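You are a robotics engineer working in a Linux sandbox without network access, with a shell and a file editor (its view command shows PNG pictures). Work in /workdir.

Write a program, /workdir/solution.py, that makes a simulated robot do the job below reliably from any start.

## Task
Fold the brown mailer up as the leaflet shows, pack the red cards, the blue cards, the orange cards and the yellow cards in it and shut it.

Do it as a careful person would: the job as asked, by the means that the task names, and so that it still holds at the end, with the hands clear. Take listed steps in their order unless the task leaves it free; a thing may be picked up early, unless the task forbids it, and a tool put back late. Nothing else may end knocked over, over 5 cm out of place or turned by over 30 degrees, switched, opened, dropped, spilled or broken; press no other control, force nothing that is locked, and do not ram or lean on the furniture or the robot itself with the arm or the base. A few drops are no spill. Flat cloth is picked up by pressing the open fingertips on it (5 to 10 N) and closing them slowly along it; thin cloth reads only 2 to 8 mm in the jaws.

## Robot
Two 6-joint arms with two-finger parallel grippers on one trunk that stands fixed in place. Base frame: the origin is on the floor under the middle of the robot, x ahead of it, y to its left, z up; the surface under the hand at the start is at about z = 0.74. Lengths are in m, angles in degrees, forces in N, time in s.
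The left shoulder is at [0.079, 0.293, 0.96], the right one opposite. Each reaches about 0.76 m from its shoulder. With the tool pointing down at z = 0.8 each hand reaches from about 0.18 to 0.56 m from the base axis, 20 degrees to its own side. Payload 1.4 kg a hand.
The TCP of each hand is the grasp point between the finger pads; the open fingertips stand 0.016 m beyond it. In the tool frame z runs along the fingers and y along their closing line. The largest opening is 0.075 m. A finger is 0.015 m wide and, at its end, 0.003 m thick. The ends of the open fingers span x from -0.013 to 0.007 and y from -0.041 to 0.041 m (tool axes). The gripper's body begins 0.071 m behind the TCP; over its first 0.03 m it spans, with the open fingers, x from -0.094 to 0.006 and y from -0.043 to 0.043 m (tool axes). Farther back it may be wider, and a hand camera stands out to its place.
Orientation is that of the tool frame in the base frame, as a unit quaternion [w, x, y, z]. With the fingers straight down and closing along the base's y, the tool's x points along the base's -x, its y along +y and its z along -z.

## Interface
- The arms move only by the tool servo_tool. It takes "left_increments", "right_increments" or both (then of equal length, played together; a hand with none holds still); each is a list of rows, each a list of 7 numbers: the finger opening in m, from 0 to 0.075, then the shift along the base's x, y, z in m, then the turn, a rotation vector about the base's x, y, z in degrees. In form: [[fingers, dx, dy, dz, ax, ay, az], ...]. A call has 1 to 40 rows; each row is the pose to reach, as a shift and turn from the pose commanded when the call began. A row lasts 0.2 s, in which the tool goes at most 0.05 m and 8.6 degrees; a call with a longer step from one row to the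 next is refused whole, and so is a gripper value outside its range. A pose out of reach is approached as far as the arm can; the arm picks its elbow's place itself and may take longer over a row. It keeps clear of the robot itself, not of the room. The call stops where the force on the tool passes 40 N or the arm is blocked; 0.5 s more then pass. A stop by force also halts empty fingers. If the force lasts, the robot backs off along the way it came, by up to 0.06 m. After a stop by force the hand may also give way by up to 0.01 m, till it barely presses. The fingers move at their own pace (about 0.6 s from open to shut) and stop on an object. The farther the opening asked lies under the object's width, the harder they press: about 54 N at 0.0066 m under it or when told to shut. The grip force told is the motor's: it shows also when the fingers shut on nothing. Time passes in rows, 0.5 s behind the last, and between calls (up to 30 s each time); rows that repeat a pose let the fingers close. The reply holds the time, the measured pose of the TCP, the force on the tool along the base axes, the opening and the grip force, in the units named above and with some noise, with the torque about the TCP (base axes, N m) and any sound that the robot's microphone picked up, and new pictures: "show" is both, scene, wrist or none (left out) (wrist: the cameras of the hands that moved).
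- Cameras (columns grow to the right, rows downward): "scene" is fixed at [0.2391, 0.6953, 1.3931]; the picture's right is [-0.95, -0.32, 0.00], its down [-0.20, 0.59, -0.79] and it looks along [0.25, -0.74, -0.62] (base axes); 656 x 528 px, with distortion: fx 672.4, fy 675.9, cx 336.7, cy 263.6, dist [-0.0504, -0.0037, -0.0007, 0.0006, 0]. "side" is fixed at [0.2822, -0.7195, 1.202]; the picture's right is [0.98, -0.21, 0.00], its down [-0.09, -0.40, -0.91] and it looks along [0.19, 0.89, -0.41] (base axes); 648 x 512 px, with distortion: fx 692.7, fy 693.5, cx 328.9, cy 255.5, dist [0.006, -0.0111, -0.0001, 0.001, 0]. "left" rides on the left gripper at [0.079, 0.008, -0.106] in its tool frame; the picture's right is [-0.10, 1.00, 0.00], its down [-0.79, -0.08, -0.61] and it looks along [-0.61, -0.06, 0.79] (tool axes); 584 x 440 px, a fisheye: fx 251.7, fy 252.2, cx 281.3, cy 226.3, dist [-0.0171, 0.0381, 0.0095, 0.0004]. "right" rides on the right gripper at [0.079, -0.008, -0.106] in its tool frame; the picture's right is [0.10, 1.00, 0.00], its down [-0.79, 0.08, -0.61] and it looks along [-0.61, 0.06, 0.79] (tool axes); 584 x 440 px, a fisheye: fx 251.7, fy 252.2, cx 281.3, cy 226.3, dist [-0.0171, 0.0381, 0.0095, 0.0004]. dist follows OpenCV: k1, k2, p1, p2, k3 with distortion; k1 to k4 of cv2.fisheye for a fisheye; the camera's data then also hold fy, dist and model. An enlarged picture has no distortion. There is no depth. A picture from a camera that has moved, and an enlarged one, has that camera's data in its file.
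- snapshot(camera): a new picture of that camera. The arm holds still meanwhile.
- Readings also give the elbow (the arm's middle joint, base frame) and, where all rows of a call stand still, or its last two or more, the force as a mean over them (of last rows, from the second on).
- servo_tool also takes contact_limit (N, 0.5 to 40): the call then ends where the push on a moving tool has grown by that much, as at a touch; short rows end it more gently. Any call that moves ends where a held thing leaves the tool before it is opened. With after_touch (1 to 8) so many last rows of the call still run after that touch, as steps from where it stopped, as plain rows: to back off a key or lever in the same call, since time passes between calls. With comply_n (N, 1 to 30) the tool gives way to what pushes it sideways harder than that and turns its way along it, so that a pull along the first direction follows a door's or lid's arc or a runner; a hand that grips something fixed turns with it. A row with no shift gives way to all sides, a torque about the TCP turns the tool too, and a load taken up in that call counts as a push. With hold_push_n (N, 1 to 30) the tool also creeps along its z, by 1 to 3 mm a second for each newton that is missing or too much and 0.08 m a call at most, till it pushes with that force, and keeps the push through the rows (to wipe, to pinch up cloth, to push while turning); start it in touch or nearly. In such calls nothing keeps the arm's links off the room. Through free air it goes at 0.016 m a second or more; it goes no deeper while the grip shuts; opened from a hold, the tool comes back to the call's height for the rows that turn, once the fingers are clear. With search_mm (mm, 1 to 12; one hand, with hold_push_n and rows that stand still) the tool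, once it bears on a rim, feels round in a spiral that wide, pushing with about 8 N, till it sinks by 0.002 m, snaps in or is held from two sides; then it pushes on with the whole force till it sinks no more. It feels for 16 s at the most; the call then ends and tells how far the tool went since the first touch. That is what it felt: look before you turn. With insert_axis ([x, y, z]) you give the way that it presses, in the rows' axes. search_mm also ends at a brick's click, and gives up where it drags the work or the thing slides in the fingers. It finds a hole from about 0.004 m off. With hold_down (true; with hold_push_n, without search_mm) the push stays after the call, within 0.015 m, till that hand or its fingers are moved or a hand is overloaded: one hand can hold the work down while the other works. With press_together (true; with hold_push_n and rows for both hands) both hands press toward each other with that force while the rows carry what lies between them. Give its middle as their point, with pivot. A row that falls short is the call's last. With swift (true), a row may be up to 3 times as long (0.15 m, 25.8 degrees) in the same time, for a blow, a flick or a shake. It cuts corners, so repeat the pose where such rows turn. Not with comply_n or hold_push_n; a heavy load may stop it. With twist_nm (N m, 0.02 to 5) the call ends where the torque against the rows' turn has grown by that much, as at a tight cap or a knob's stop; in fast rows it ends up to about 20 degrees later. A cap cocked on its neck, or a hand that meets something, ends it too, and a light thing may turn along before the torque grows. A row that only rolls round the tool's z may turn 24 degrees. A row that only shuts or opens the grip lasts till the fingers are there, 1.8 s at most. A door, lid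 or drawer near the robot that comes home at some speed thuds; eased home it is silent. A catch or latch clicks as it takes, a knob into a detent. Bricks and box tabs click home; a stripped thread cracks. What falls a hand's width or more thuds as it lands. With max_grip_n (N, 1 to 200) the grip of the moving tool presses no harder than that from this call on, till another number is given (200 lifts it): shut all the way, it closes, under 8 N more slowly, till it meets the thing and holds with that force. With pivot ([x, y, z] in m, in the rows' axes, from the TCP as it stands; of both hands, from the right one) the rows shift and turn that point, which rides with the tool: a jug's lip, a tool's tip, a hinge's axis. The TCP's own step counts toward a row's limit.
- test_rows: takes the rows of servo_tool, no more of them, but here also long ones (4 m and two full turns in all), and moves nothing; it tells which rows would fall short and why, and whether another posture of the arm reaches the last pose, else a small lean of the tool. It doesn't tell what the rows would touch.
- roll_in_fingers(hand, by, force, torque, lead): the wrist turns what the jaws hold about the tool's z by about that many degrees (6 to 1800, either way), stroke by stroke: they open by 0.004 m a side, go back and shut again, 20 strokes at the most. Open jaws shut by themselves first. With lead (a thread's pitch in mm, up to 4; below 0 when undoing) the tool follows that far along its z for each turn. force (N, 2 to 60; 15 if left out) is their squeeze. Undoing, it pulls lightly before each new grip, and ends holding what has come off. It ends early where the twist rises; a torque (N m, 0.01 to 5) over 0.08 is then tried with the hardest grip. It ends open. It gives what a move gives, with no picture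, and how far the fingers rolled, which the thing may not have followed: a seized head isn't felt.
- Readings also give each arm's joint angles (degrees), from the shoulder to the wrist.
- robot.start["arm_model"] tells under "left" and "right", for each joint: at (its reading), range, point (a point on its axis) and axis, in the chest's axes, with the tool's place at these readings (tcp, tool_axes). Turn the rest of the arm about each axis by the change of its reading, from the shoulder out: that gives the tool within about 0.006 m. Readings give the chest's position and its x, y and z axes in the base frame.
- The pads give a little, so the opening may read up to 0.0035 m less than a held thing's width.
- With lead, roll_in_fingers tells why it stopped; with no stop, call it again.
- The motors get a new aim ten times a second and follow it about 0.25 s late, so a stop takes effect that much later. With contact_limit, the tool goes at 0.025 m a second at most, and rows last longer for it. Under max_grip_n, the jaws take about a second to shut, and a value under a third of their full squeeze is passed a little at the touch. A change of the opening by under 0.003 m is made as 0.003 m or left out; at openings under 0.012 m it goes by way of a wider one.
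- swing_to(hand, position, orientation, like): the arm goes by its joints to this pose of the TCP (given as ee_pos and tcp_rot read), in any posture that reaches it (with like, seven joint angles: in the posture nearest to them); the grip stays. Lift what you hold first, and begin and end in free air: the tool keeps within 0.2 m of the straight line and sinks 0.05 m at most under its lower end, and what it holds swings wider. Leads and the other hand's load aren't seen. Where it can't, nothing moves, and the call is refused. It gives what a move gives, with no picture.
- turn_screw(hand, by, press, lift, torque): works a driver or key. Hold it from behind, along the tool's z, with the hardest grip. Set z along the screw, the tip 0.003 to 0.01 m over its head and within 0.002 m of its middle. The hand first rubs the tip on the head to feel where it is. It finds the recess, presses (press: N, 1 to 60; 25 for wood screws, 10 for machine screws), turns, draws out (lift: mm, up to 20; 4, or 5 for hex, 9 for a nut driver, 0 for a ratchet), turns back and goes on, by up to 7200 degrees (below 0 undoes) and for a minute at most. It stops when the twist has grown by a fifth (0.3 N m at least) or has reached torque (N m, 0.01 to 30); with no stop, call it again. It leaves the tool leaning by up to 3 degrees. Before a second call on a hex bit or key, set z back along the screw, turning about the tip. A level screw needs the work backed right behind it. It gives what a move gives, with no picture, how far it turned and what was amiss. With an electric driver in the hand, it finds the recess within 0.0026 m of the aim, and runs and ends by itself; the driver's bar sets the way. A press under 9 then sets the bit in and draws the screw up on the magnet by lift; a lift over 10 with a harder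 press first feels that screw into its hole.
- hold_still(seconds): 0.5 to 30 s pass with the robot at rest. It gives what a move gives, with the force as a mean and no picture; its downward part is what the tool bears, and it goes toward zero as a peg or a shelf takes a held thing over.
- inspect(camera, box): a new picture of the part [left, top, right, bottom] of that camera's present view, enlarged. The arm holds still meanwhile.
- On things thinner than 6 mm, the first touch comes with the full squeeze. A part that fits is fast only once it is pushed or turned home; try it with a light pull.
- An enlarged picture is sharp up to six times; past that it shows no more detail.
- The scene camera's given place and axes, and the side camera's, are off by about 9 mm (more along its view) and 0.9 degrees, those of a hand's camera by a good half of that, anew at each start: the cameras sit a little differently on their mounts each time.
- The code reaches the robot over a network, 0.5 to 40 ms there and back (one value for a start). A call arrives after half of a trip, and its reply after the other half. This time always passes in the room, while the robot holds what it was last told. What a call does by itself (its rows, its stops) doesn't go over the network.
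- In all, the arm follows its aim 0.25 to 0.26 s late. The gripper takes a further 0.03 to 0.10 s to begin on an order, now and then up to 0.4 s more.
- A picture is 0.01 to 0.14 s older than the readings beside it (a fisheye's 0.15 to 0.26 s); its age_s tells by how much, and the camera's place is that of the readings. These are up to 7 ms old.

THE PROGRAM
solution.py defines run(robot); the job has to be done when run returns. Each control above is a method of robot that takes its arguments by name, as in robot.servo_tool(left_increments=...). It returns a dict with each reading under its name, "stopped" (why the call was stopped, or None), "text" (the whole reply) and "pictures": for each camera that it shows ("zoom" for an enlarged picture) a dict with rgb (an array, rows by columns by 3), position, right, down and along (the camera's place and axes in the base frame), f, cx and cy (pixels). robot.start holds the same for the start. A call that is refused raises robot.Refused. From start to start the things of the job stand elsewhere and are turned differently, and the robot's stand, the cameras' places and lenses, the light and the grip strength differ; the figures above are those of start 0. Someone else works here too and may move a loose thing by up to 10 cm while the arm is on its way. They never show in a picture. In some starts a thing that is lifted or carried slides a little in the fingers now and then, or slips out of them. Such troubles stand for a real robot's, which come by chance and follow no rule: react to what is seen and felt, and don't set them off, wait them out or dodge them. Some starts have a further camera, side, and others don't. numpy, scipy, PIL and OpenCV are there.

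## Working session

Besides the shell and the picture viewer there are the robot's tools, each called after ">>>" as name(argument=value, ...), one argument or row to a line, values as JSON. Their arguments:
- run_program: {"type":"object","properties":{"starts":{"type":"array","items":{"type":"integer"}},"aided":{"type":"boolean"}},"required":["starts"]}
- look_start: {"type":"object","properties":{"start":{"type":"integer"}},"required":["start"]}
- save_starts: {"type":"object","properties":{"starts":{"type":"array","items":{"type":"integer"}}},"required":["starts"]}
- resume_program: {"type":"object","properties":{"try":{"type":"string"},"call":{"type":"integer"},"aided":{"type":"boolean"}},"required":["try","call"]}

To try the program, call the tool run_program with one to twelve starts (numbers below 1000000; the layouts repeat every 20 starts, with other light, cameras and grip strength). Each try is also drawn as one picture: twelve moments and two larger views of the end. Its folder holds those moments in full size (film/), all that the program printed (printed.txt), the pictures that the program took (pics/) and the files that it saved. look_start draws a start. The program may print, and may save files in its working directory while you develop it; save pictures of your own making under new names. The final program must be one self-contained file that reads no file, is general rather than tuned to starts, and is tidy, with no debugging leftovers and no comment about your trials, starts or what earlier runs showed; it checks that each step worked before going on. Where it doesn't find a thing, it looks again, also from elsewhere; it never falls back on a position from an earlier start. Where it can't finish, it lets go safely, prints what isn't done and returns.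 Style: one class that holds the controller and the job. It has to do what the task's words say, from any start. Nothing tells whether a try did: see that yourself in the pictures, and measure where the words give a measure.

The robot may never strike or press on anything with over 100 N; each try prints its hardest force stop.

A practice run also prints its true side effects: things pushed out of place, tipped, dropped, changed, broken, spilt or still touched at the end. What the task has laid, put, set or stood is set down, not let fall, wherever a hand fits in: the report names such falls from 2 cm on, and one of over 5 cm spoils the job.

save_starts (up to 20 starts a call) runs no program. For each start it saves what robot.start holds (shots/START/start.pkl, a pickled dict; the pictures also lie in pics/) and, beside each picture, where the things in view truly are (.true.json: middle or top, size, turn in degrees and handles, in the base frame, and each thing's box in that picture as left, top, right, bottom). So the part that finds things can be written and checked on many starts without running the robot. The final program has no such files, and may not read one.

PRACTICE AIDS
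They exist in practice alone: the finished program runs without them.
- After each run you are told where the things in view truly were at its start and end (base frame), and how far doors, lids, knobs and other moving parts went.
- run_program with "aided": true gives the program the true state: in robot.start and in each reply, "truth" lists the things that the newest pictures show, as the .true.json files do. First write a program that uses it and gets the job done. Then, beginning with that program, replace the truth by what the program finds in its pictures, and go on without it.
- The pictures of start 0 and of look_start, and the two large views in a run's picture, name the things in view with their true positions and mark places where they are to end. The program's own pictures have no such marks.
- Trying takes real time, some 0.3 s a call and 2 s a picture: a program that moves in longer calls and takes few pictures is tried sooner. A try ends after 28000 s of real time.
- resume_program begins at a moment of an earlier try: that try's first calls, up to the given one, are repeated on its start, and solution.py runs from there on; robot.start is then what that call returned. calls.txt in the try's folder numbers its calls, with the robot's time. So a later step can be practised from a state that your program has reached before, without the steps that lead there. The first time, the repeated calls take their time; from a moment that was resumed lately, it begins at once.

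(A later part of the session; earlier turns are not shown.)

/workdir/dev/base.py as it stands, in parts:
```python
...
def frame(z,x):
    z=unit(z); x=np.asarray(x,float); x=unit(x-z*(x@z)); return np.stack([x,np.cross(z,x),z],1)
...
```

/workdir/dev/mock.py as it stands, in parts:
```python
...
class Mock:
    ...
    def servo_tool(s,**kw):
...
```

View /workdir/tmp/m1.png

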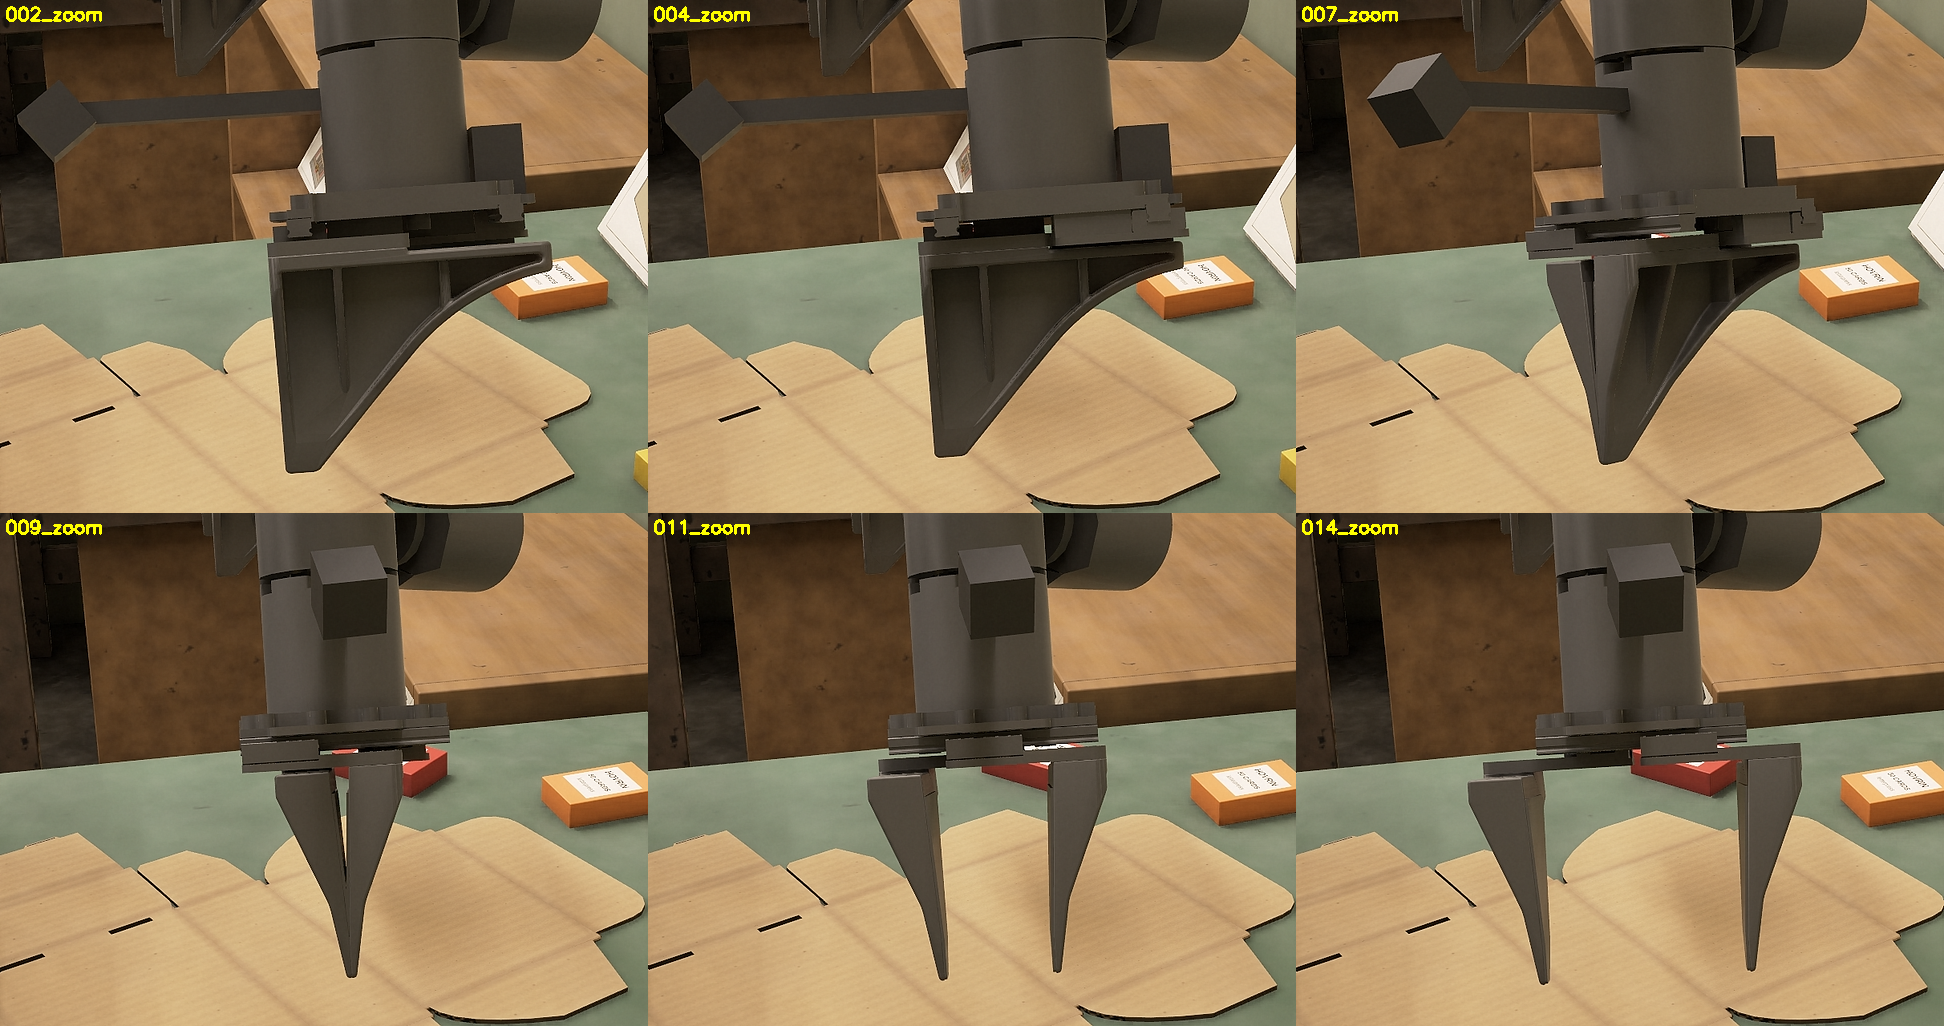

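```bash
mkdir -p /workdir/src && cd /workdir/src && cat > 00_head.py <<'E'
"""Folds a roll-end mailer, packs four packs of cards in it and shuts it.

Lengths are in mm and angles in degrees, except joint angles (radians). The mailer's frame has its
origin in the middle of the base panel, u toward the lid, v to the left and w up.
"""
from collections import namedtuple

import cv2
import numpy as np
from scipy.optimize import least_squares
from scipy.spatial.transform import Rotation

LEFT, RIGHT = 1, -1
HAND = {LEFT: 'left', RIGHT: 'right'}
JOINTS = [0, 1, 3, 4, 5, 6]
U, V, W = np.eye(3)

SERVO_GIVE = np.radians([0.72, 0.72, 0.72, 5.3, 5.3, 5.3])  # per N m
DRIVE_GIVE = np.radians([0.0, 0.04, 0.14, 0.5, 0.5, 0.5])  # per N m, unseen by the encoders
LINK_WEIGHT = 9.81 * np.array([0.2, 1.47, 0.98, 0.47, 0.40, 0.75])
TIP = np.array([-3.0, 0.0, 16.0])
HALF = 1.5  # half the card's thickness

Way = namedtuple('Way', 'pose grip push')
Panel = namedtuple('Panel', 'parent axis point outline')


def sin(a):
    return np.sin(np.radians(a))


def cos(a):
    return np.cos(np.radians(a))


def unit(v):
    return np.asarray(v, float) / np.linalg.norm(v)


def rot(v):
    return cv2.Rodrigues(np.asarray(v, float))[0]


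def turn(axis, angle):
    return rot(np.asarray(axis) * np.radians(angle))


def rotvec(R):
    return Rotation.from_matrix(R).as_rotvec()


def pose(R, p):
    T = np.eye(4)
    T[:3, :3], T[:3, 3] = R, p
    return T


def inv(T):
    return pose(T[:3, :3].T, -T[:3, :3].T @ T[:3, 3])


def hinge(axis, point, radians):
    R = rot(np.asarray(axis) * radians)
    return pose(R, point - R @ point)


def apply(T, P):
    return np.asarray(P, float) @ T[:3, :3].T + T[:3, 3]


def blend(A, B, t):
    R = rot(t * rotvec(B[:3, :3] @ A[:3, :3].T)) @ A[:3, :3]
    return pose(R, A[:3, 3] + t * (B[:3, 3] - A[:3, 3]))


def lean(side, out=0.0, ahead=0.0, swing=0.0):
    """Fingers down and camera toward the robot; the wrist then leans `out` to its side, the fingers
    point `ahead`, and the camera swings outward about the upright."""
    return turn(W, -side * swing) @ turn(U, -side * out) @ turn(V, 180 - ahead)


def inside(outline, P):
    x, y = P[:, 0, None], P[:, 1, None]
    a, b = outline, np.roll(outline, -1, 0)
    cross = (b[:, 0] - a[:, 0]) * (y - a[:, 1]) / (b[:, 1] - a[:, 1] + 1e-12) + a[:, 0]
    return (((a[:, 1] > y) != (b[:, 1] > y)) & (x < cross)).sum(1) % 2 == 1


def finger_points(grip, which=(1, -1)):
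    """Points on the fingers' faces, in the tool's frame."""
    h = np.r_[np.arange(0, 40, 1.0), np.arange(40, 79, 3.0)][:, None]
    back = np.interp(h, [0, 48, 60, 66], [-9, -50, -72, -92])
    x = back + (3.5 - back) * np.linspace(0, 1, 7)
    thick = np.interp(h, [0, 26, 65], [2.5, 7, 23])
    faces = [np.broadcast_arrays(x, k * (grip / 2 + t), TIP[2] - h) for k in which for t in (0, thick)]
    return np.concatenate([np.stack(f, -1).reshape(-1, 3) for f in faces])


def blank_panels():
    panels = {}

    def add(name, parent, axis, point, outline):
        panels[name] = Panel(parent, axis, np.array(point, float), np.array(outline, float))

    def mirror(points):
        return [(u, -v) for u, v in points][::-1]

    notch = [(-121.7 + 11 * cos(a), 11 * sin(a)) for a in np.linspace(90, -90, 7)]
    corner = [(278 + 20 * cos(a), 57 + 20 * sin(a)) for a in np.linspace(0, 90, 5)] + [(246.6, 77)]
    ear = [(67.3, 90), (120, 90), (117, 126), (104, 148.7), (71, 148.7), (67.3, 145)]
    half = [(61.2, 158.1), (58.5, 213.2), (46, 213.2), (43.5, 216.6), (24, 216.6), (21.5, 213.2)]
    wing = [(124, 82), (240, 82), (224, 130), (177, 130), (160, 122.3), (143, 111), (131, 98)]
    add('base', None, V, (0, 0, 0), [(-64, -93.3), (64, -93.3), (64, 93.3), (-64, 93.3)])
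    add('front', 'base', V, (-64, 0, 0), [(-64, -90), (-64, 90), (-121.7, 90)] + notch + [(-121.7, -90)])
    add('back', 'base', -V, (64, 0, 0), [(64, -90), (122.3, -90), (122.3, 90), (64, 90)])
    add('lid', 'back', -V, (122.3, 0, 0), [(122.3, -82), (246.6, -82), (246.6, 82), (122.3, 82)])
    add('flap', 'lid', -V, (246.6, 0, 0), mirror(corner) + corner)
    for s in HAND:
        for name, parent, v, outline in (
                ('back ear', 'back', 90, ear),
                ('front ear', 'front', 90, [(-u, v) for u, v in ear][::-1]),
                ('outer', 'base', 93.3, [(-65.5, 93.3), (65.5, 93.3), (65.5, 151.3), (-65.5, 151.3)]),
                ('top', ('outer', s), 151.3, [(-61.5, 151.3), (61.5, 151.3), (61.2, 158.1), (-61.2, 158.1)]),
                ('inner', ('top', s), 158.1, half + [(-u, v) for u, v in half][::-1]),
                ('wing', 'lid', 82, wing)):
            add((name, s), parent, s * U, (0, s * v, 0), outline if s > 0 else mirror(outline))
    return panels


PANELS = blank_panels()
SLOTS = [np.array([(a * 20.5, b * 83.7), (a * 47, b * 83.7), (a * 47, b * 88.3), (a * 20.5, b * 88.3)])
         for a in (1, -1) for b in (1, -1)]


def panel_poses(angles):
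    """Where each panel's flat coordinates lie in the mailer's frame, for these crease angles."""
    poses = {None: np.eye(4)}
    for name, p in PANELS.items():
        poses[name] = poses[p.parent] @ hinge(p.axis, p.point, np.radians(angles.get(name, 0)))
    return poses


class Setback(Exception):
    """A step did not work and trying again did not help."""


E
cat > 10_arm.py <<'E'
class MailerPacker:
    def __init__(self, robot):
        self.robot = robot
        self.reading = robot.start
        self.arm = {s: self.load_arm(s) for s in HAND}
        self.trim = {s: np.zeros(12) for s in HAND}
        self.aim = {s: self.read_pose(s) for s in HAND}
        self.goal = {s: Way(self.tool(s), 1000 * self.reading[HAND[s] + '_grip_width'], np.zeros(3)) for s in HAND}
        self.box = np.eye(4)
        self.angles = {}
        self.heard = []

    # ---- Kinematics ----

    def load_arm(self, s):
        start = self.robot.start
        model = start['arm_model'][HAND[s]]
        chest = pose(np.array(start['chest axes']).T, 1000 * np.array(start['chest position']))
        axes = Rotation.from_matrix(np.array(model['tool_axes']).T).as_matrix()
        return dict(at=np.radians(model['at'])[JOINTS], range=np.radians(model['range'])[JOINTS],
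                    point=apply(chest, 1000 * np.array(model['point'])[JOINTS]),
                    axis=np.array([unit(a) for a in model['axis']])[JOINTS] @ chest[:3, :3].T,
                    tool=chest @ pose(axes, 1000 * np.array(model['tcp'])))

    def chain(self, s, q):
        """The tool's pose, and a point on and the axis of each joint."""
        arm, T, points, axes = self.arm[s], np.eye(4), [], []
        for point, axis, angle in zip(arm['point'], arm['axis'], q - arm['at']):
            points.append(T[:3, :3] @ point + T[:3, 3])
            axes.append(T[:3, :3] @ axis)
            T = T @ hinge(axis, point, angle)
        return T @ arm['tool'], np.array(points), np.array(axes)

    def solve(self, s, target, q):
        """The joint angles near q that put the tool at the target, and whether they do."""
        q = np.array(q, float)
        for _ in range(50):
            T, points, axes = self.chain(s, q)
            error = np.r_[(target[:3, 3] - T[:3, 3]) / 1000, rotvec(target[:3, :3] @ T[:3, :3].T)]
            if np.abs(error).max() < 2e-5:
                break
            J = np.vstack([np.cross(axes, T[:3, 3] - points).T / 1000, axes.T])
            step = np.linalg.solve(J.T @ J + 1e-5 * np.eye(6), J.T @ error)
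            q += step * min(1, 0.4 / np.abs(step).max())
        return q, np.abs(error).max() < 1e-3

    def weight_torque(self, s, q):
        T, P, axes = self.chain(s, q)
        centres = np.array([P[1], *(P[1:5] + P[2:6]) / 2, apply(T, [-35, 0, -100])])
        arms = np.array([LINK_WEIGHT[i:] @ (centres[i:] - P[i]) for i in range(6)]) / 1000
        return axes[:, 1] * arms[:, 0] - axes[:, 0] * arms[:, 1]

    def slack(self, s, q):
        """How far the joints truly lie from their readings."""
        return self.trim[s][:6] + (DRIVE_GIVE + self.trim[s][6:]) * self.weight_torque(s, q)

    def read_pose(self, s):
        w, x, y, z = self.reading[HAND[s] + '_tcp_rot']
        return pose(Rotation.from_quat([x, y, z, w]).as_matrix(), 1000 * np.array(self.reading[HAND[s] + '_ee_pos']))

    def joints(self, s):
        return self.solve(s, self.read_pose(s), np.radians(self.reading[HAND[s] + '_joint angles'])[JOINTS])[0]

    def tool(self, s):
        q = self.joints(s)
        return self.chain(s, q + self.slack(s, q))[0]

    def tip(self, s, point=TIP):
        return apply(inv(self.box) @ self.tool(s), point)

    def opening(self, s):
        return 1000 * self.reading[HAND[s] + '_grip_width']

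    # ---- Motion ----

    def way(self, place, R, grip=0.0, point=TIP, push=(0, 0, 0)):
        """The tool's `point` at a place in the mailer's frame, pushing with a force in N."""
        return Way(self.box @ pose(R, place - R @ point), grip, self.box[:3, :3] @ push)

    def shifted(self, way, shift=(0, 0, 0), grip=None, push=(0, 0, 0)):
        R = self.box[:3, :3]
        return Way(pose(way.pose[:3, :3], way.pose[:3, 3] + R @ shift), way.grip if grip is None else grip, R @ push)

    def command(self, s, way, q):
        """The pose to ask for so that the soft arm reaches the way point and pushes as it says."""
        q, _ = self.solve(s, way.pose, q)
        T, points, axes = self.chain(s, q)
        torque = np.cross(axes, apply(T, TIP) - points) @ way.push / 1000
        return self.chain(s, q - self.slack(s, q) + (SERVO_GIVE + DRIVE_GIVE) * torque)[0], q

    def move(self, paths, speed=120.0, rest=0, **options):
        """Runs the hands' way points side by side at a speed in mm/s; tells whether all were reached."""
        paths = {s: [self.goal[s]] + (p if isinstance(p, list) else [p]) for s, p in paths.items()}
        rows = {s: [] for s in paths}
        q = {s: self.joints(s) for s in paths}
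        for i in range(1, max(map(len, paths.values()))):
            legs = {s: (p[min(i - 1, len(p) - 1)], p[min(i, len(p) - 1)]) for s, p in paths.items()}
            count = max(self.row_count(a, b, speed) for a, b in legs.values())
            for s, (a, b) in legs.items():
                for t in np.arange(1, count + 1) / count:
                    way = Way(blend(a.pose, b.pose, t), a.grip + t * (b.grip - a.grip), a.push + t * (b.push - a.push))
                    aim, q[s] = self.command(s, way, q[s])
                    rows[s].append((aim, way.grip))
        for s in paths:
            rows[s] += rows[s][-1:] * rest
            self.goal[s] = paths[s][-1]
        return self.play(rows, options)

    @staticmethod
    def row_count(a, b, speed):
        shift = np.linalg.norm(b.pose[:3, 3] - a.pose[:3, 3]) + 2 * np.linalg.norm(b.push - a.push)
        angle = np.degrees(np.linalg.norm(rotvec(b.pose[:3, :3] @ a.pose[:3, :3].T)))
        return max(1, int(np.ceil(max(5 * shift / speed, angle / min(7, speed / 8), 1.5 * abs(b.grip - a.grip) / speed))))

    def play(self, rows, options):
        rows = self.limit_steps(rows)
        for first in range(0, len(next(iter(rows.values()))), 40):
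            increments = {}
            for s, path in rows.items():
                start, part = self.aim[s], path[first:first + 40]
                increments[HAND[s] + '_increments'] = [
                    np.r_[np.clip(grip, 0, 75) / 1000, (T[:3, 3] - start[:3, 3]) / 1000,
                          np.degrees(rotvec(T[:3, :3] @ start[:3, :3].T))].tolist() for T, grip in part]
                self.aim[s] = part[-1][0]
            self.reading = self.robot.servo_tool(**increments, **options)
            text = self.reading['text']
            self.heard += [line for line in text.split('\n') if 'click' in line]
            if self.reading['stopped'] or 'short by' in text:
                for s in rows:
                    self.aim[s] = self.read_pose(s)
                    self.goal[s] = Way(self.tool(s), self.goal[s].grip, np.zeros(3))
                return False
        return True

    def limit_steps(self, rows):
        """Splits the rows that are longer than the robot takes."""
        last, split = {s: self.aim[s] for s in rows}, {s: [] for s in rows}
        for row in zip(*rows.values()):
            steps = [inv(last[s]) @ T for s, (T, _) in zip(rows, row)]
            count = int(max(max(np.linalg.norm(D[:3, 3]) / 45, np.linalg.norm(rotvec(D[:3, :3])) / 0.14) for D in steps)) + 1
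            for s, (T, grip) in zip(rows, row):
                split[s] += [(blend(last[s], T, (i + 1) / count), grip) for i in range(count)]
                last[s] = T
        return split

    def against(self, angles, panel, spot, R, grip=0.0, finger=(1, -1), gap=0.0):
        """The way point with the fingertip behind a spot of a panel's outer face, as deep as lets the
        finger just touch the panel."""
        T = panel_poses(angles)[panel]
        point = TIP + V * np.mean(finger) * grip / 2
        points = (finger_points(grip, finger) - point) @ R.T @ T[:3, :3] + [*spot, 0]
        depth = points[inside(PANELS[panel].outline, points), 2].max(initial=0)
        return self.way(apply(T, [*spot, -HALF - depth - gap]), R, grip, point)

E
cat > 30_fold.py <<'E'
    # ---- Holding ----

    def hover(self, s, way, height):
        """Rises, crosses over and stops at a height above the way point."""
        here, above = self.goal[s], self.shifted(way, height * W)
        rise = max(0, apply(above.pose, TIP)[2] - apply(here.pose, TIP)[2])
        return [self.shifted(here, rise * W), above] if rise > 1 else [self.shifted(above, max(0, here.pose[2, 3] - above.pose[2, 3]) * W), above]

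    def hold_down(self, s, spot, R, force=14.0, height=75):
        way = self.way([*spot, HALF], R)
        self.move({s: self.hover(s, way, height) + [self.shifted(way, 8 * W)]})
        self.move({s: [way, self.shifted(way, push=-force * W)]}, speed=30)

    def lift_off(self, s, height=75, grip=None):
        here = self.shifted(self.goal[s], grip=grip)
        self.move({s: here}, speed=40, rest=2)
        self.move({s: self.shifted(here, height * W)})

    # ---- Folding ----

    def lift_edge(self, s, edge, inward, R, length, angle=45):
        """Raises a flat panel's edge by friction: a finger pad rests on the table, pushes the edge toward
        the crease and rises along its arc."""
        pad = TIP - V * 20 * np.sign(inward @ R[:, 1])
        at = lambda out, up, push=(0, 0, 0): self.way(edge - out * inward + up * W, R, 40, pad, push)
        self.move({s: self.hover(s, at(9, 0), 75) + [at(9, 8)]})
        self.move({s: [at(9, -HALF), at(9, -HALF, -4 * W)]}, speed=20, rest=2)
        floor = self.tip(s, pad)[2]
        self.move({s: [at(0, floor, -2.5 * W), at(0, floor, 6 * inward - 1.5 * W)]}, speed=20, rest=2)
        reach = (edge - self.tip(s, pad)) @ inward
        self.note('edge', floor, reach)
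        arc = [at(reach - length * (1 - cos(a)), floor + length * sin(a), (6 - a / 15) * (cos(a) * inward - sin(a) * W) + 0.7 * W)
               for a in np.linspace(5, angle, 9)]
        self.move({s: arc}, speed=18, rest=1)
        self.move({s: [at(reach - length * (1 - cos(angle)), floor + length * sin(angle)), at(14, 0.7 * length * sin(angle)), at(14, 2)]}, speed=50)

    def pad_arc(self, crease, inward, R, length, angles, bite=13):
        """Way points of a finger pad that folds a panel: first by its edge, then by its face."""
        pad = TIP - V * 20 * np.sign(inward @ R[:, 1])
        slope = np.degrees(np.arcsin(inward @ R[:, 2]))
        ways = []
        for a in angles:
            along, normal = sin(a) * W - cos(a) * inward, -sin(a) * inward - cos(a) * W
            reach = bite * (sin(slope) * inward - cos(slope) * W if a < 90 - slope else -along)
            ways.append(self.way(crease + length * along + HALF * normal + reach, R, 40, pad))
        return ways

    def fold_flat(self, s, crease, inward, R, length, first=12):
        """Folds a raised panel right over and presses it, so that it stands as upright as card will."""
        arc = self.pad_arc(crease, inward, R, length, np.linspace(first, 174, 19))
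        self.move({s: arc + [self.shifted(arc[-1], push=-4 * W)]}, speed=45, rest=2)
        self.peek('pressed')
        back = self.pad_arc(crease, inward, R, length, np.linspace(174, 62, 8))
        self.move({s: back + [self.shifted(back[-1], 45 * W - 10 * inward)]}, speed=70)

    def crease_wing(self, s):
        ahead = 15
        self.hold_down(-s, (192, -s * 30), lean(-s, 20, ahead))
        R = lean(s, 20, ahead)
        self.lift_edge(s, np.array([192, s * 130, 0]), -s * V, R, 48)
        self.peek('lifted')
        self.fold_flat(s, np.array([192, s * 82, 0]), -s * V, R, 48)
        self.lift_off(-s)
        self.peek('wing')

    def crease_inner_wall(self, s):
        ahead = 0
        self.hold_down(-s, (0, -s * 30), lean(-s, 20, ahead))
        R = lean(s, 20, ahead)
        self.lift_edge(s, np.array([0, s * 213.2, 0]), -s * V, R, 62, angle=55)
        self.peek('lifted')
        self.fold_flat(s, np.array([0, s * 153, 0]), -s * V, R, 60)
        self.lift_off(-s)
        self.peek('inner')

E
cat > 90_dev.py <<'E'

import pickle, json, time, os
np.set_printoptions(precision=1, suppress=True, linewidth=170)
CFG = json.load(open('/workdir/src/cfg.json'))
NAMES = {'front wall': 'front', 'back wall': 'back', 'lid': 'lid', 'tuck flap': 'flap', 'lid flap': 'flap', 'flap': 'flap'}
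for _s in HAND:
    for _a, _b in (('back ear', 'back ear'), ('front ear', 'front ear'), ('outer wall', 'outer'), ('wall top', 'top'), ('inner wall', 'inner'), ('lid wing', 'wing')):
        NAMES[HAND[_s] + ' ' + _a] = (_b, _s)
def short(n): return n if isinstance(n, str) else ''.join(w[0] for w in n[0].split()) + 'LR'[n[1] < 0]
class Proxy:
    def __init__(s, robot): s._r = robot; s.n = 0; s.start = robot.start; s.Refused = robot.Refused
    def __getattr__(s, name):
        f = getattr(s._r, name)
        def g(**kw):
            s.n += 1; r = f(**kw)
            odd = [l for l in r['text'].split('\n') if name == 'servo_tool' and not l.startswith(('t:', 'left_', 'right_', 'chest', 'left joints allow', 'right joints allow', 'stops so far'))]
            if odd: print('NOTE', s.n, [o[:230] for o in odd])
            return r
        return g
class Dev(MailerPacker):
    def note(self, *a): print(*[np.round(x, 1) if isinstance(x, (float, np.ndarray)) else x for x in a])
    def zoom(self, cam, half=190, at=(30, 0, 45)):
        p = self.first['pictures'][cam]
        C = pose(np.stack([p['right'], p['down'], p['along']], 1), 1000 * np.array(p['position']))
        P = apply(inv(C) @ self.box, at); u = P[:2] / P[2] * p['f'] + [p['cx'], p['cy']]; r = half * p['f'] / P[2]; h, w = p['rgb'].shape[:2]
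        return self.robot.inspect(camera=cam, box=[int(max(0, u[0] - r)), int(max(0, u[1] - r * .8)), int(min(w, u[0] + r)), int(min(h, u[1] + r * .8))])
    def peek(self, tag, half=230, at=(50, 0, 45), cams=('scene', 'side')):
        A, seen = {}, {}
        for cam in cams:
            if cam not in self.first['pictures']: continue
            for t in self.zoom(cam, half, at).get('truth') or []:
                seen[t['name']] = t
                if 'now' in t: A[NAMES.get(t['name'][13:], t['name'])] = t['now']
        self.true_angles = {**getattr(self, 'true_angles', {}), **A}; self.seen = {**getattr(self, 'seen', {}), **seen}
        m = seen.get('brown mailer'); where = ''
        if m:
            self.true_box = self.box_of(seen); D = inv(self.box) @ self.true_box @ self.gauge
            where = 'off %s %.1f tilt %s' % (D[:3, 3], np.degrees(rotvec(D[:3, :3])[2]), m['tilt'])
        print('#%d t%.0f %s:' % (self.robot.n, self.reading['t'], tag), ' '.join('%s %.0f' % (short(k), v) for k, v in sorted(A.items(), key=lambda kv: short(kv[0])) if abs(v) > 0.7), where)
    def box_of(self, seen):
        m = seen['brown mailer']; P, Q = [[0, 0]], [m['centre'][:2]]
        for n, t in seen.items():
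            k = NAMES.get(n[13:])
            if k and 'pivot' in t:
                pn = PANELS[k]; T = panel_poses(self.true_angles)[pn.parent]
                if pn.parent == 'base' or (pn.parent in ('back', ) and abs(self.true_angles.get('back', 0)) < 1 and k == 'lid') or k[0] == 'top': P.append(apply(T, pn.point)[:2]); Q.append(t['pivot'][:2])
        P, Q = np.array(P, float), 1000 * np.array(Q); yaw = np.radians(m['yaw'] + 90)
        if len(P) > 2:
            p, q = P - P.mean(0), Q - Q.mean(0); y2 = np.arctan2((p[:, 0] * q[:, 1] - p[:, 1] * q[:, 0]).sum(), (p * q).sum()); yaw += np.clip(y2 - yaw, -0.009, 0.009)
        R = rot(yaw * W); return pose(R, [*(Q.mean(0) - R[:2, :2] @ P.mean(0)), 741.5])
    def locate(self, tag='locate'):
        self.peek(tag); self.box = self.true_box @ self.gauge; self.angles = dict(self.true_angles)
    def checkpoint(self, name):
        pickle.dump(({k: v for k, v in self.__dict__.items() if k != 'robot'}, self.robot.n), open('ck_%s.pkl' % name, 'wb'))
        print('== checkpoint', name, 'call', self.robot.n)
def run(robot):
    robot = Proxy(robot)
    if CFG.get('resume'):
        job = Dev.__new__(Dev); d, robot.n = pickle.load(open('/workdir/runs/%s/ck_%s.pkl' % tuple(CFG['resume']), 'rb')); job.__dict__.update(d); job.robot = robot; job.reading = robot.start
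    else:
        job = Dev(robot); job.first = robot.start; job.true_angles = {}
        if CFG.get('cal'):
            K = pickle.load(open('/workdir/dev/cal.pkl', 'rb'))[CFG['cal']]
            job.trim = {s: K[HAND[s]][:12] for s in HAND}; job.box = K['M'].copy(); job.box[:3, 3] *= 1000
            job.goal = {s: job.goal[s]._replace(pose=job.tool(s)) for s in HAND}
            job.gauge = inv(job.box_of({t['name']: t for t in robot.start['truth']})) @ job.box
    for i, step in enumerate(CFG['steps']):
        if step.startswith('@'): job.checkpoint(step[1:])
        else: exec(step, dict(globals(), j=job))
E
cat > ../b.sh <<'E'
#!/bin/bash
# usage: b.sh 'json cfg'
cd /workdir/src && echo "$1" > cfg.json && cat [0-8]*.py 90_dev.py > ../solution.py && python3 -m py_compile ../solution.py
E
chmod +x ../b.sh; cd /workdir && ./b.sh '{"cal":14,"steps":["j.crease_wing(RIGHT)","j.locate()","j.crease_wing(LEFT)","j.locate()","j.crease_inner_wall(RIGHT)","j.locate()","j.crease_inner_wall(LEFT)","j.locate()","@flat"]}' && python3 -c "
import sys; sys.path.insert(0,'/workdir'); import solution as S, numpy as np
for s in (1,-1): print(S.lean(s,20,15).round(2)); print(S.lean(s,0,0,90).round(2))"
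```

```text
[[-1.   0.   0.3]
 [-0.1  0.9 -0.3]
 [-0.2 -0.3 -0.9]]
[[-0.  1.  0.]
 [ 1.  0. -0.]
 [-0.  0. -1.]]
[[-1.   0.   0.3]
 [ 0.1  0.9  0.3]
 [-0.2  0.3 -0.9]]
[[-0. -1.  0.]
 [-1.  0.  0.]
 [-0.  0. -1.]]
```

>>> run_program(
  starts=[14],
  aided=true,
)

```text
start 14: the program crashed; ended at 138 s after 76 calls; force stops 0; side effects: none; picture: runs/016_start14/film.png
truly, at the start (base frame, m): brown mailer middle [0.387, -0.012, 0.741], turned -91.0 degrees; red cards middle [0.493, 0.213, 0.749], turned 0.0 degrees; brown mailer inside top [0.391, -0.012, 0.743], turned -91.0 degrees; blue cards middle [0.595, -0.2, 0.749], turned 2.0 degrees; orange cards middle [0.585, 0.191, 0.749], turned 10.0 degrees; yellow cards middle [0.673, -0.243, 0.749], turned -17.0 degrees; pink ticket roll middle [0.288, -0.433, 0.755], turned -65.0 degrees; pink ticket roll middle [0.36, -0.432, 0.755], turned -15.0 degrees; pink ticket roll middle [0.422, -0.388, 0.755], turned 10.0 degrees; pink ticket roll middle [0.284, -0.36, 0.755], turned -90.0 degrees; pink ticket roll middle [0.356, -0.358, 0.755], turned -40.0 degrees; peg stand middle [0.547, -0.39, 0.767], turned -90.0 degrees; brown mailer right inner wall middle [0.384, -0.198, 0.741], turned to 0.0 degrees (shut 90.0, open 0.0); brown mailer left inner wall middle [0.391, 0.175, 0.741], turned to 0.0 degrees (shut 90.0, open 0.0); brown mailer right wall top middle [0.385, -0.167, 0.741], turned to 0.0 degrees (shut 90.0, open 0.0); brown mailer left wall top middle [0.39, 0.143, 0.741], turned to 0.0 degrees (shut 90.0, open 0.0)
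truly, at the end (base frame, m): brown mailer middle [0.388, -0.012, 0.741], turned -91.0 degrees; red cards middle [0.493, 0.213, 0.749], turned 0.0 degrees; brown mailer inside top [0.392, -0.012, 0.743], turned -91.0 degrees; blue cards middle [0.595, -0.2, 0.749], turned 2.0 degrees; orange cards middle [0.585, 0.191, 0.749], turned 10.0 degrees; yellow cards middle [0.673, -0.243, 0.749], turned -17.0 degrees; brown mailer left inner wall middle [0.391, 0.174, 0.742], turned to 0.1 degrees (shut 90.0, open 0.0); brown mailer left wall top middle [0.39, 0.143, 0.742], turned to 0.0 degrees (shut 90.0, open 0.0); brown mailer left outer wall middle [0.39, 0.11, 0.741], turned to 0.0 degrees (shut 90.0, open 0.0); brown mailer right outer wall middle [0.386, -0.135, 0.742], turned to 0.0 degrees (shut 90.0, open 0.0); brown mailer front wall middle [0.295, -0.011, 0.742], turned to 0.0 degrees (shut 90.0, open 0.0); brown mailer back wall middle [0.481, -0.014, 0.741], turned to -0.0 degrees (shut 90.0, open 0.0); brown mailer right wall top middle [0.385, -0.167, 0.742], turned to 0.1 degrees (shut 90.0, open 0.0); brown mailer right front ear middle [0.294, -0.129, 0.742], turned to 0.0 degrees (shut 90.0, open 0.0); brown mailer left front ear middle [0.298, 0.108, 0.742], turned to 0.0 degrees (shut 90.0, open 0.0); brown mailer left back ear middle [0.481, 0.105, 0.742], turned to 0.0 degrees (shut 90.0, open 0.0)
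truly, parts that move: brown mailer right inner wall turns from 90 (shut) to 0 (open) degrees: 0 at the start, 0 to 0.3 on the way, 0.3 at the end; brown mailer left inner wall turns from 90 (shut) to 0 (open) degrees: 0 at the start, 0 to 0.2 on the way, 0.1 at the end; brown mailer right wall top turns from 90 (shut) to 0 (open) degrees: 0 at the start, -0.2 to 0.1 on the way, 0.1 at the end; brown mailer left wall top turns from 90 (shut) to 0 (open) degrees: 0 at the start, 0 to 0 on the way, 0 at the end; brown mailer lid turns from 90 (shut) to 0 (open) degrees: -0 at the start, -0 to -0 on the way, 0 at the end; brown mailer left lid wing turns from 90 (shut) to 0 (open) degrees: 0 at the start, 0 to 0.1 on the way, 0.1 at the end; brown mailer tuck flap turns from 90 (shut) to 0 (open) degrees: -0 at the start, -0 to -0 on the way, 0 at the end; brown mailer back wall turns from 90 (shut) to 0 (open) degrees: -0 at the start, -0 to -0 on the way, -0 at the end
solution.py:37: RuntimeWarning: invalid value encountered in divide
  return np.asarray(v, float) / np.linalg.norm(v)
edge -2.6 -3.7
#9 t27 lifted:  off [-0.3  0.   0. ] 0.1 tilt 0
#12 t32 pressed:  off [-0.2  0.4  0. ] -0.1 tilt 0
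#17 t39 wing:  off [0.  0.2 0. ] -0.0 tilt 0
#19 t39 locate:  off [0.  0.2 0. ] -0.0 tilt 0
edge -3.6 -2.0
#28 t56 lifted:  off [-0.3 -0.2  0. ] -0.1 tilt 0
#31 t62 pressed:  off [-0.2 -0.2  0. ] -0.0 tilt 0
#36 t68 wing:  off [-0.  -0.3  0. ] 0.0 tilt 0
#38 t68 locate:  off [-0.  -0.3  0. ] 0.0 tilt 0
edge -1.6 -2.4
#47 t90 lifted:  off [0.1 0.3 0. ] 0.0 tilt 0
#50 t97 pressed:  off [0.1 0.3 0. ] 0.0 tilt 0
#55 t103 inner:  off [0.1 0.3 0. ] 0.0 tilt 0
#57 t103 locate:  off [0.1 0.3 0. ] 0.0 tilt 0
edge -3.0 -1.8
#66 t124 lifted:  off [ 0.3 -0.6  0. ] 0.0 tilt 0
#69 t131 pressed:  off [ 0.3 -0.6  0. ] 0.0 tilt 0
#74 t137 inner:  off [ 0.3 -0.3  0. ] -0.0 tilt 0
#76 t137 locate:  off [ 0.3 -0.3  0. ] -0.0 tilt 0
Traceback (most recent call last):
  File "solution.py", line 443, in run
    if step.startswith('@'): job.checkpoint(step[1:])
                             ~~~~~~~~~~~~~~^^^^^^^^^^
  File "solution.py", line 429, in checkpoint
    pickle.dump(({k: v for k, v in self.__dict__.items() if k != 'robot'}, self.robot.n), open('ck_%s.pkl' % name, 'wb'))
    ~~~~~~~~~~~^^^^^^^^^^^^^^^^^^^^^^^^^^^^^^^^^^^^^^^^^^^^^^^^^^^^^^^^^^^^^^^^^^^^^^^^^^^^^^^^^^^^^^^^^^^^^^^^^^^^^^^^^^
_pickle.PicklingError: Can't pickle <class '<run_path>.Way'>: import of module '<run_path>' failed
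```

```bash
cd /workdir && python3 - <<'E'
import re
p='src/90_dev.py'; s=open(p).read()
s=s.replace("pickle.dump(({k: v for k, v in self.__dict__.items() if k != 'robot'}, self.robot.n)","pickle.dump(({k: ({s: tuple(w) for s, w in v.items()} if k == 'goal' else v) for k, v in self.__dict__.items() if k != 'robot'}, self.robot.n)")
s=s.replace("job.robot = robot; job.reading = robot.start","job.robot = robot; job.reading = robot.start; job.goal = {s: Way(*w) for s, w in job.goal.items()}")
open(p,'w').write(s)
p='src/10_arm.py'; s=open(p).read()
s=s.replace("axis=np.array([unit(a) for a in model['axis']])[JOINTS] @","axis=np.array([unit(model['axis'][i]) for i in JOINTS]) @")
open(p,'w').write(s)
E
cat > src/x1.txt <<'E'
s=RIGHT; inward=-s*V; edge=np.array([0,s*213.2,0])
j.hold_down(-s,(0,-s*30),lean(-s,20,0),force=18)
first=True
for ahead in (0,15):
  for tilt in (-10,0,10,20):
    for F in (5,10):
        R=lean(s,tilt,ahead); pad=TIP-V*20*np.sign(inward@R[:,1])
        at=lambda out,up,push=(0,0,0): j.way(edge-out*inward+up*W,R,40,pad,push)
        j.move({s:(j.hover(s,at(9,0),75) if first else [])+[at(9,10)]}); first=False
        j.move({s:[at(9,-HALF),at(9,-HALF,-4*W)]},speed=20,rest=2); fl=j.tip(s,pad)[2]
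        j.move({s:[at(0,fl,-2.5*W),at(0,fl,F*inward-1.5*W)]},speed=25,rest=2); t0=j.tip(s,pad); out=[]
        for w in (4,8,16):
            j.move({s:at(0,fl+w,F*inward+0.7*W)},speed=15,rest=1); out.append((j.tip(s,pad)-t0)[1:].round(1))
        A={t['name'][19:]:t['now'] for t in j.zoom('scene',70,(0,s*185,5)).get('truth') if 'right' in t['name'] and abs(t.get('now',0))>.5}
        print(ahead,tilt,F,'floor %.1f'%fl,t0[1:].round(1),*out,A)
        j.move({s:[at(0,fl+16),at(12,12)]},speed=60)
E
./b.sh '{"cal":14,"steps":["exec(open(\"/workdir/src/x1.txt\").read())"]}'
```

```text
(no output)
```

>>> run_program(
  starts=[14],
  aided=true,
)

```text
start 14: the program ran to its end; ended at 180 s after 130 calls; force stops 0; side effects: mailer is still touched; picture: runs/017_start14/film.png
truly, at the start (base frame, m): brown mailer middle [0.387, -0.012, 0.741], turned -91.0 degrees; red cards middle [0.493, 0.213, 0.749], turned 0.0 degrees; brown mailer inside top [0.391, -0.012, 0.743], turned -91.0 degrees; blue cards middle [0.595, -0.2, 0.749], turned 2.0 degrees; orange cards middle [0.585, 0.191, 0.749], turned 10.0 degrees; yellow cards middle [0.673, -0.243, 0.749], turned -17.0 degrees; pink ticket roll middle [0.288, -0.433, 0.755], turned -65.0 degrees; pink ticket roll middle [0.36, -0.432, 0.755], turned -15.0 degrees; pink ticket roll middle [0.422, -0.388, 0.755], turned 10.0 degrees; pink ticket roll middle [0.284, -0.36, 0.755], turned -90.0 degrees; pink ticket roll middle [0.356, -0.358, 0.755], turned -40.0 degrees; peg stand middle [0.547, -0.39, 0.767], turned -90.0 degrees; brown mailer right inner wall middle [0.384, -0.198, 0.741], turned to 0.0 degrees (shut 90.0, open 0.0); brown mailer left inner wall middle [0.391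, 0.175, 0.741], turned to 0.0 degrees (shut 90.0, open 0.0); brown mailer right wall top middle [0.385, -0.167, 0.741], turned to 0.0 degrees (shut 90.0, open 0.0); brown mailer left wall top middle [0.39, 0.143, 0.741], turned to 0.0 degrees (shut 90.0, open 0.0)
truly, at the end (base frame, m): brown mailer middle [0.389, -0.001, 0.741], turned -91.0 degrees; red cards middle [0.493, 0.213, 0.749], turned 0.0 degrees; brown mailer inside top [0.393, -0.001, 0.743], turned -91.0 degrees; blue cards middle [0.595, -0.2, 0.749], turned 2.0 degrees; orange cards middle [0.585, 0.191, 0.749], turned 10.0 degrees; yellow cards middle [0.673, -0.243, 0.749], turned -17.0 degrees; brown mailer right inner wall middle [0.385, -0.187, 0.742], turned to 0.8 degrees (shut 90.0, open 0.0); brown mailer right wall top middle [0.386, -0.156, 0.742], turned to 0.6 degrees (shut 90.0, open 0.0); brown mailer left outer wall middle [0.392, 0.122, 0.742], turned to 0.0 degrees (shut 90.0, open 0.0); brown mailer front wall middle [0.297, 0.001, 0.742], turned to 0.0 degrees (shut 90.0, open 0.0); brown mailer back wall middle [0.483, -0.003, 0.742], turned to 0.0 degrees (shut 90.0, open 0.0); brown mailer right outer wall middle [0.386, -0.123, 0.742], turned to 0.1 degrees (shut 90.0, open 0.0); brown mailer left wall top middle [0.393, 0.154, 0.742], turned to -0.0 degrees (shut 90.0, open 0.0); brown mailer left front ear middle [0.301, 0.12, 0.742], turned to 0.0 degrees (shut 90.0, open 0.0); brown mailer left back ear middle [0.484, 0.115, 0.742], turned to 0.0 degrees (shut 90.0, open 0.0); pink ticket roll middle [0.356, -0.358, 0.755], turned -40.0 degrees
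truly, parts that move: brown mailer right inner wall turns from 90 (shut) to 0 (open) degrees: 0 at the start, 0 to 4.6 on the way, 0.8 at the end; brown mailer left inner wall turns from 90 (shut) to 0 (open) degrees: 0 at the start, 0 to 0 on the way, -0 at the end; brown mailer right wall top turns from 90 (shut) to 0 (open) degrees: 0 at the start, -0.1 to 5.1 on the way, 0.6 at the end; brown mailer left wall top turns from 90 (shut) to 0 (open) degrees: 0 at the start, 0 to 0 on the way, -0 at the end; brown mailer left outer wall turns from 90 (shut) to 0 (open) degrees: 0 at the start, 0 to 0 on the way, 0 at the end; brown mailer front wall turns from 90 (shut) to 0 (open) degrees: 0 at the start, 0 to 0 on the way, 0 at the end; brown mailer back wall turns from 90 (shut) to 0 (open) degrees: -0 at the start, -0 to -0 on the way, 0 at the end; brown mailer left front ear turns from 90 (shut) to 0 (open) degrees: -0 at the start, -0 to -0 on the way, 0 at the end
0 -10 5 floor 6.8 [-187.9    5.7] [-0.2  1.6] [-0.4  6.2] [-1.4 14.4] {}
0 -10 10 floor 6.9 [-161.8    3.3] [0.8 5. ] [1.4 9.3] [ 1.5 17.7] {}
0 0 5 floor 0.4 [-210.1    0.8] [18.7  3.9] [19.5  7. ] [19.9 14.7] {}
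0 0 10 floor 0.2 [-198.7    0.2] [0.  3.4] [0.4 8.5] [ 1.  14.9] {'inner wall': 4.2, 'wall top': 4.5, 'outer wall': 2.7}
0 10 5 floor -1.8 [-201.    -1.2] [-0.1  2.8] [0.4 7.3] [ 1.  15.3] {'inner wall': 2.2, 'wall top': 2.7, 'outer wall': 5.3}
0 10 10 floor -2.1 [-198.7   -1.2] [0.4 3.8] [0.2 9.4] [ 1.7 17.8] {'inner wall': 4.6, 'wall top': 5.1, 'outer wall': 4.4}
0 20 5 floor -1.6 [-201.3   -0. ] [0.4 4.6] [0.4 7.1] [ 1.1 15.1] {'inner wall': 2.2, 'wall top': 2.6, 'outer wall': 5.1}
0 20 10 floor -1.8 [-199.3    0.3] [0.2 5. ] [0.1 8.5] [ 1.5 16.7] {'inner wall': 4.2, 'wall top': 4.6, 'outer wall': 4.5}
15 -10 5 floor 9.8 [-185.6    8.9] [1.5 4.4] [1.6 8.9] [ 0.5 15.9] {}
15 -10 10 floor 9.7 [-157.9    8.1] [3.  8.9] [ 1.6 11.5] [ 2.6 19.9] {}
15 0 5 floor 2.9 [-200.     2.3] [-0.1  4. ] [9.7 9.9] [12.6 18.4] {'outer wall': 0.9}
15 0 10 floor 3.1 [-162.3    8.8] [3.5 7. ] [3.5 9.8] [ 3.5 17.2] {}
15 10 5 floor 1.0 [-200.8    2.6] [0.1 2.6] [0.1 6.5] [ 0.8 15.3] {'inner wall': 2.1, 'wall top': 2.5, 'outer wall': 4.9}
15 10 10 floor 1.1 [-198.9    2. ] [-0.   2.6] [0.2 7.2] [ 1.1 16.6] {'inner wall': 4.2, 'wall top': 4.6, 'outer wall': 3.9}
15 20 5 floor 0.7 [-201.8    2.1] [0.5 3.9] [0.3 8.3] [ 1.1 15.7] {'inner wall': 2.3, 'wall top': 2.6, 'outer wall': 4.9}
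15 20 10 floor 0.9 [-199.6    3.5] [0.2 3.8] [0.5 7.6] [ 1.6 15.7] {'inner wall': 4.4, 'wall top': 4.7, 'outer wall': 3.6}
```

```bash
cd /workdir && cat > src/x1.txt <<'E'
def trial(s,u,v,L,tilt,ahead,F,mode):
    inward=-s*V; edge=np.array([u,s*v,0])
    j.hold_down(-s,(u,-s*30),lean(-s,20,ahead),force=16)
    R=lean(s,tilt,ahead); pad=TIP-V*20*np.sign(inward@R[:,1])
    at=lambda out,up,push=(0,0,0): j.way(edge-out*inward+up*W,R,40,pad,push)
    j.move({s:j.hover(s,at(9,0),75)+[at(9,10)]})
    j.move({s:[at(9,-HALF),at(9,-HALF,-4*W)]},speed=20,rest=2); fl=j.tip(s,pad)[2]
    j.move({s:[at(0,fl,-2.5*W),at(0,fl,F*inward-1.5*W)]},speed=25,rest=2); t0=j.tip(s,pad); out=[]; reach=(edge-t0)@inward
    for a in range(5,46,5):
        push=(F-a/15)*(cos(a)*inward-sin(a)*W) if mode else F*inward
        j.move({s:at(reach-L*(1-cos(a)),fl+L*sin(a),push+0.7*W)},speed=18); d=j.tip(s,pad)-t0; out.append('%.0f/%.1f'%(np.degrees(np.arctan2(d[2],L-d@inward)),np.hypot(d[2],L-d@inward)-L))
    A={t['name'][13:]:t['now'] for t in j.zoom('scene',90,(u,s*(v-30),15)).get('truth') if abs(t.get('now',0))>.5}
    print(s,u,tilt,ahead,F,mode,'floor %.1f reach %.1f'%(fl,reach),*out,A)
    j.move({s:[at(reach-L*.3,fl+L*.7),at(12,L*.7),at(12,75)]},speed=60); j.lift_off(-s)
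trial(RIGHT,0,213.2,62,20,0,6,1)
trial(RIGHT,88,148.7,58.7,10,0,6,1)
trial(RIGHT,-88,148.7,58.7,20,0,6,0)
trial(RIGHT,192,130,48,10,15,6,0)
trial(LEFT,0,213.2,62,10,0,6,0)
trial(LEFT,88,148.7,58.7,20,0,9,1)
trial(LEFT,-88,148.7,58.7,10,0,9,0)
trial(LEFT,192,130,48,10,15,9,1)
E
./b.sh '{"cal":14,"steps":["exec(open(\"/workdir/src/x1.txt\").read())"]}'
```

```text
(no output)
```

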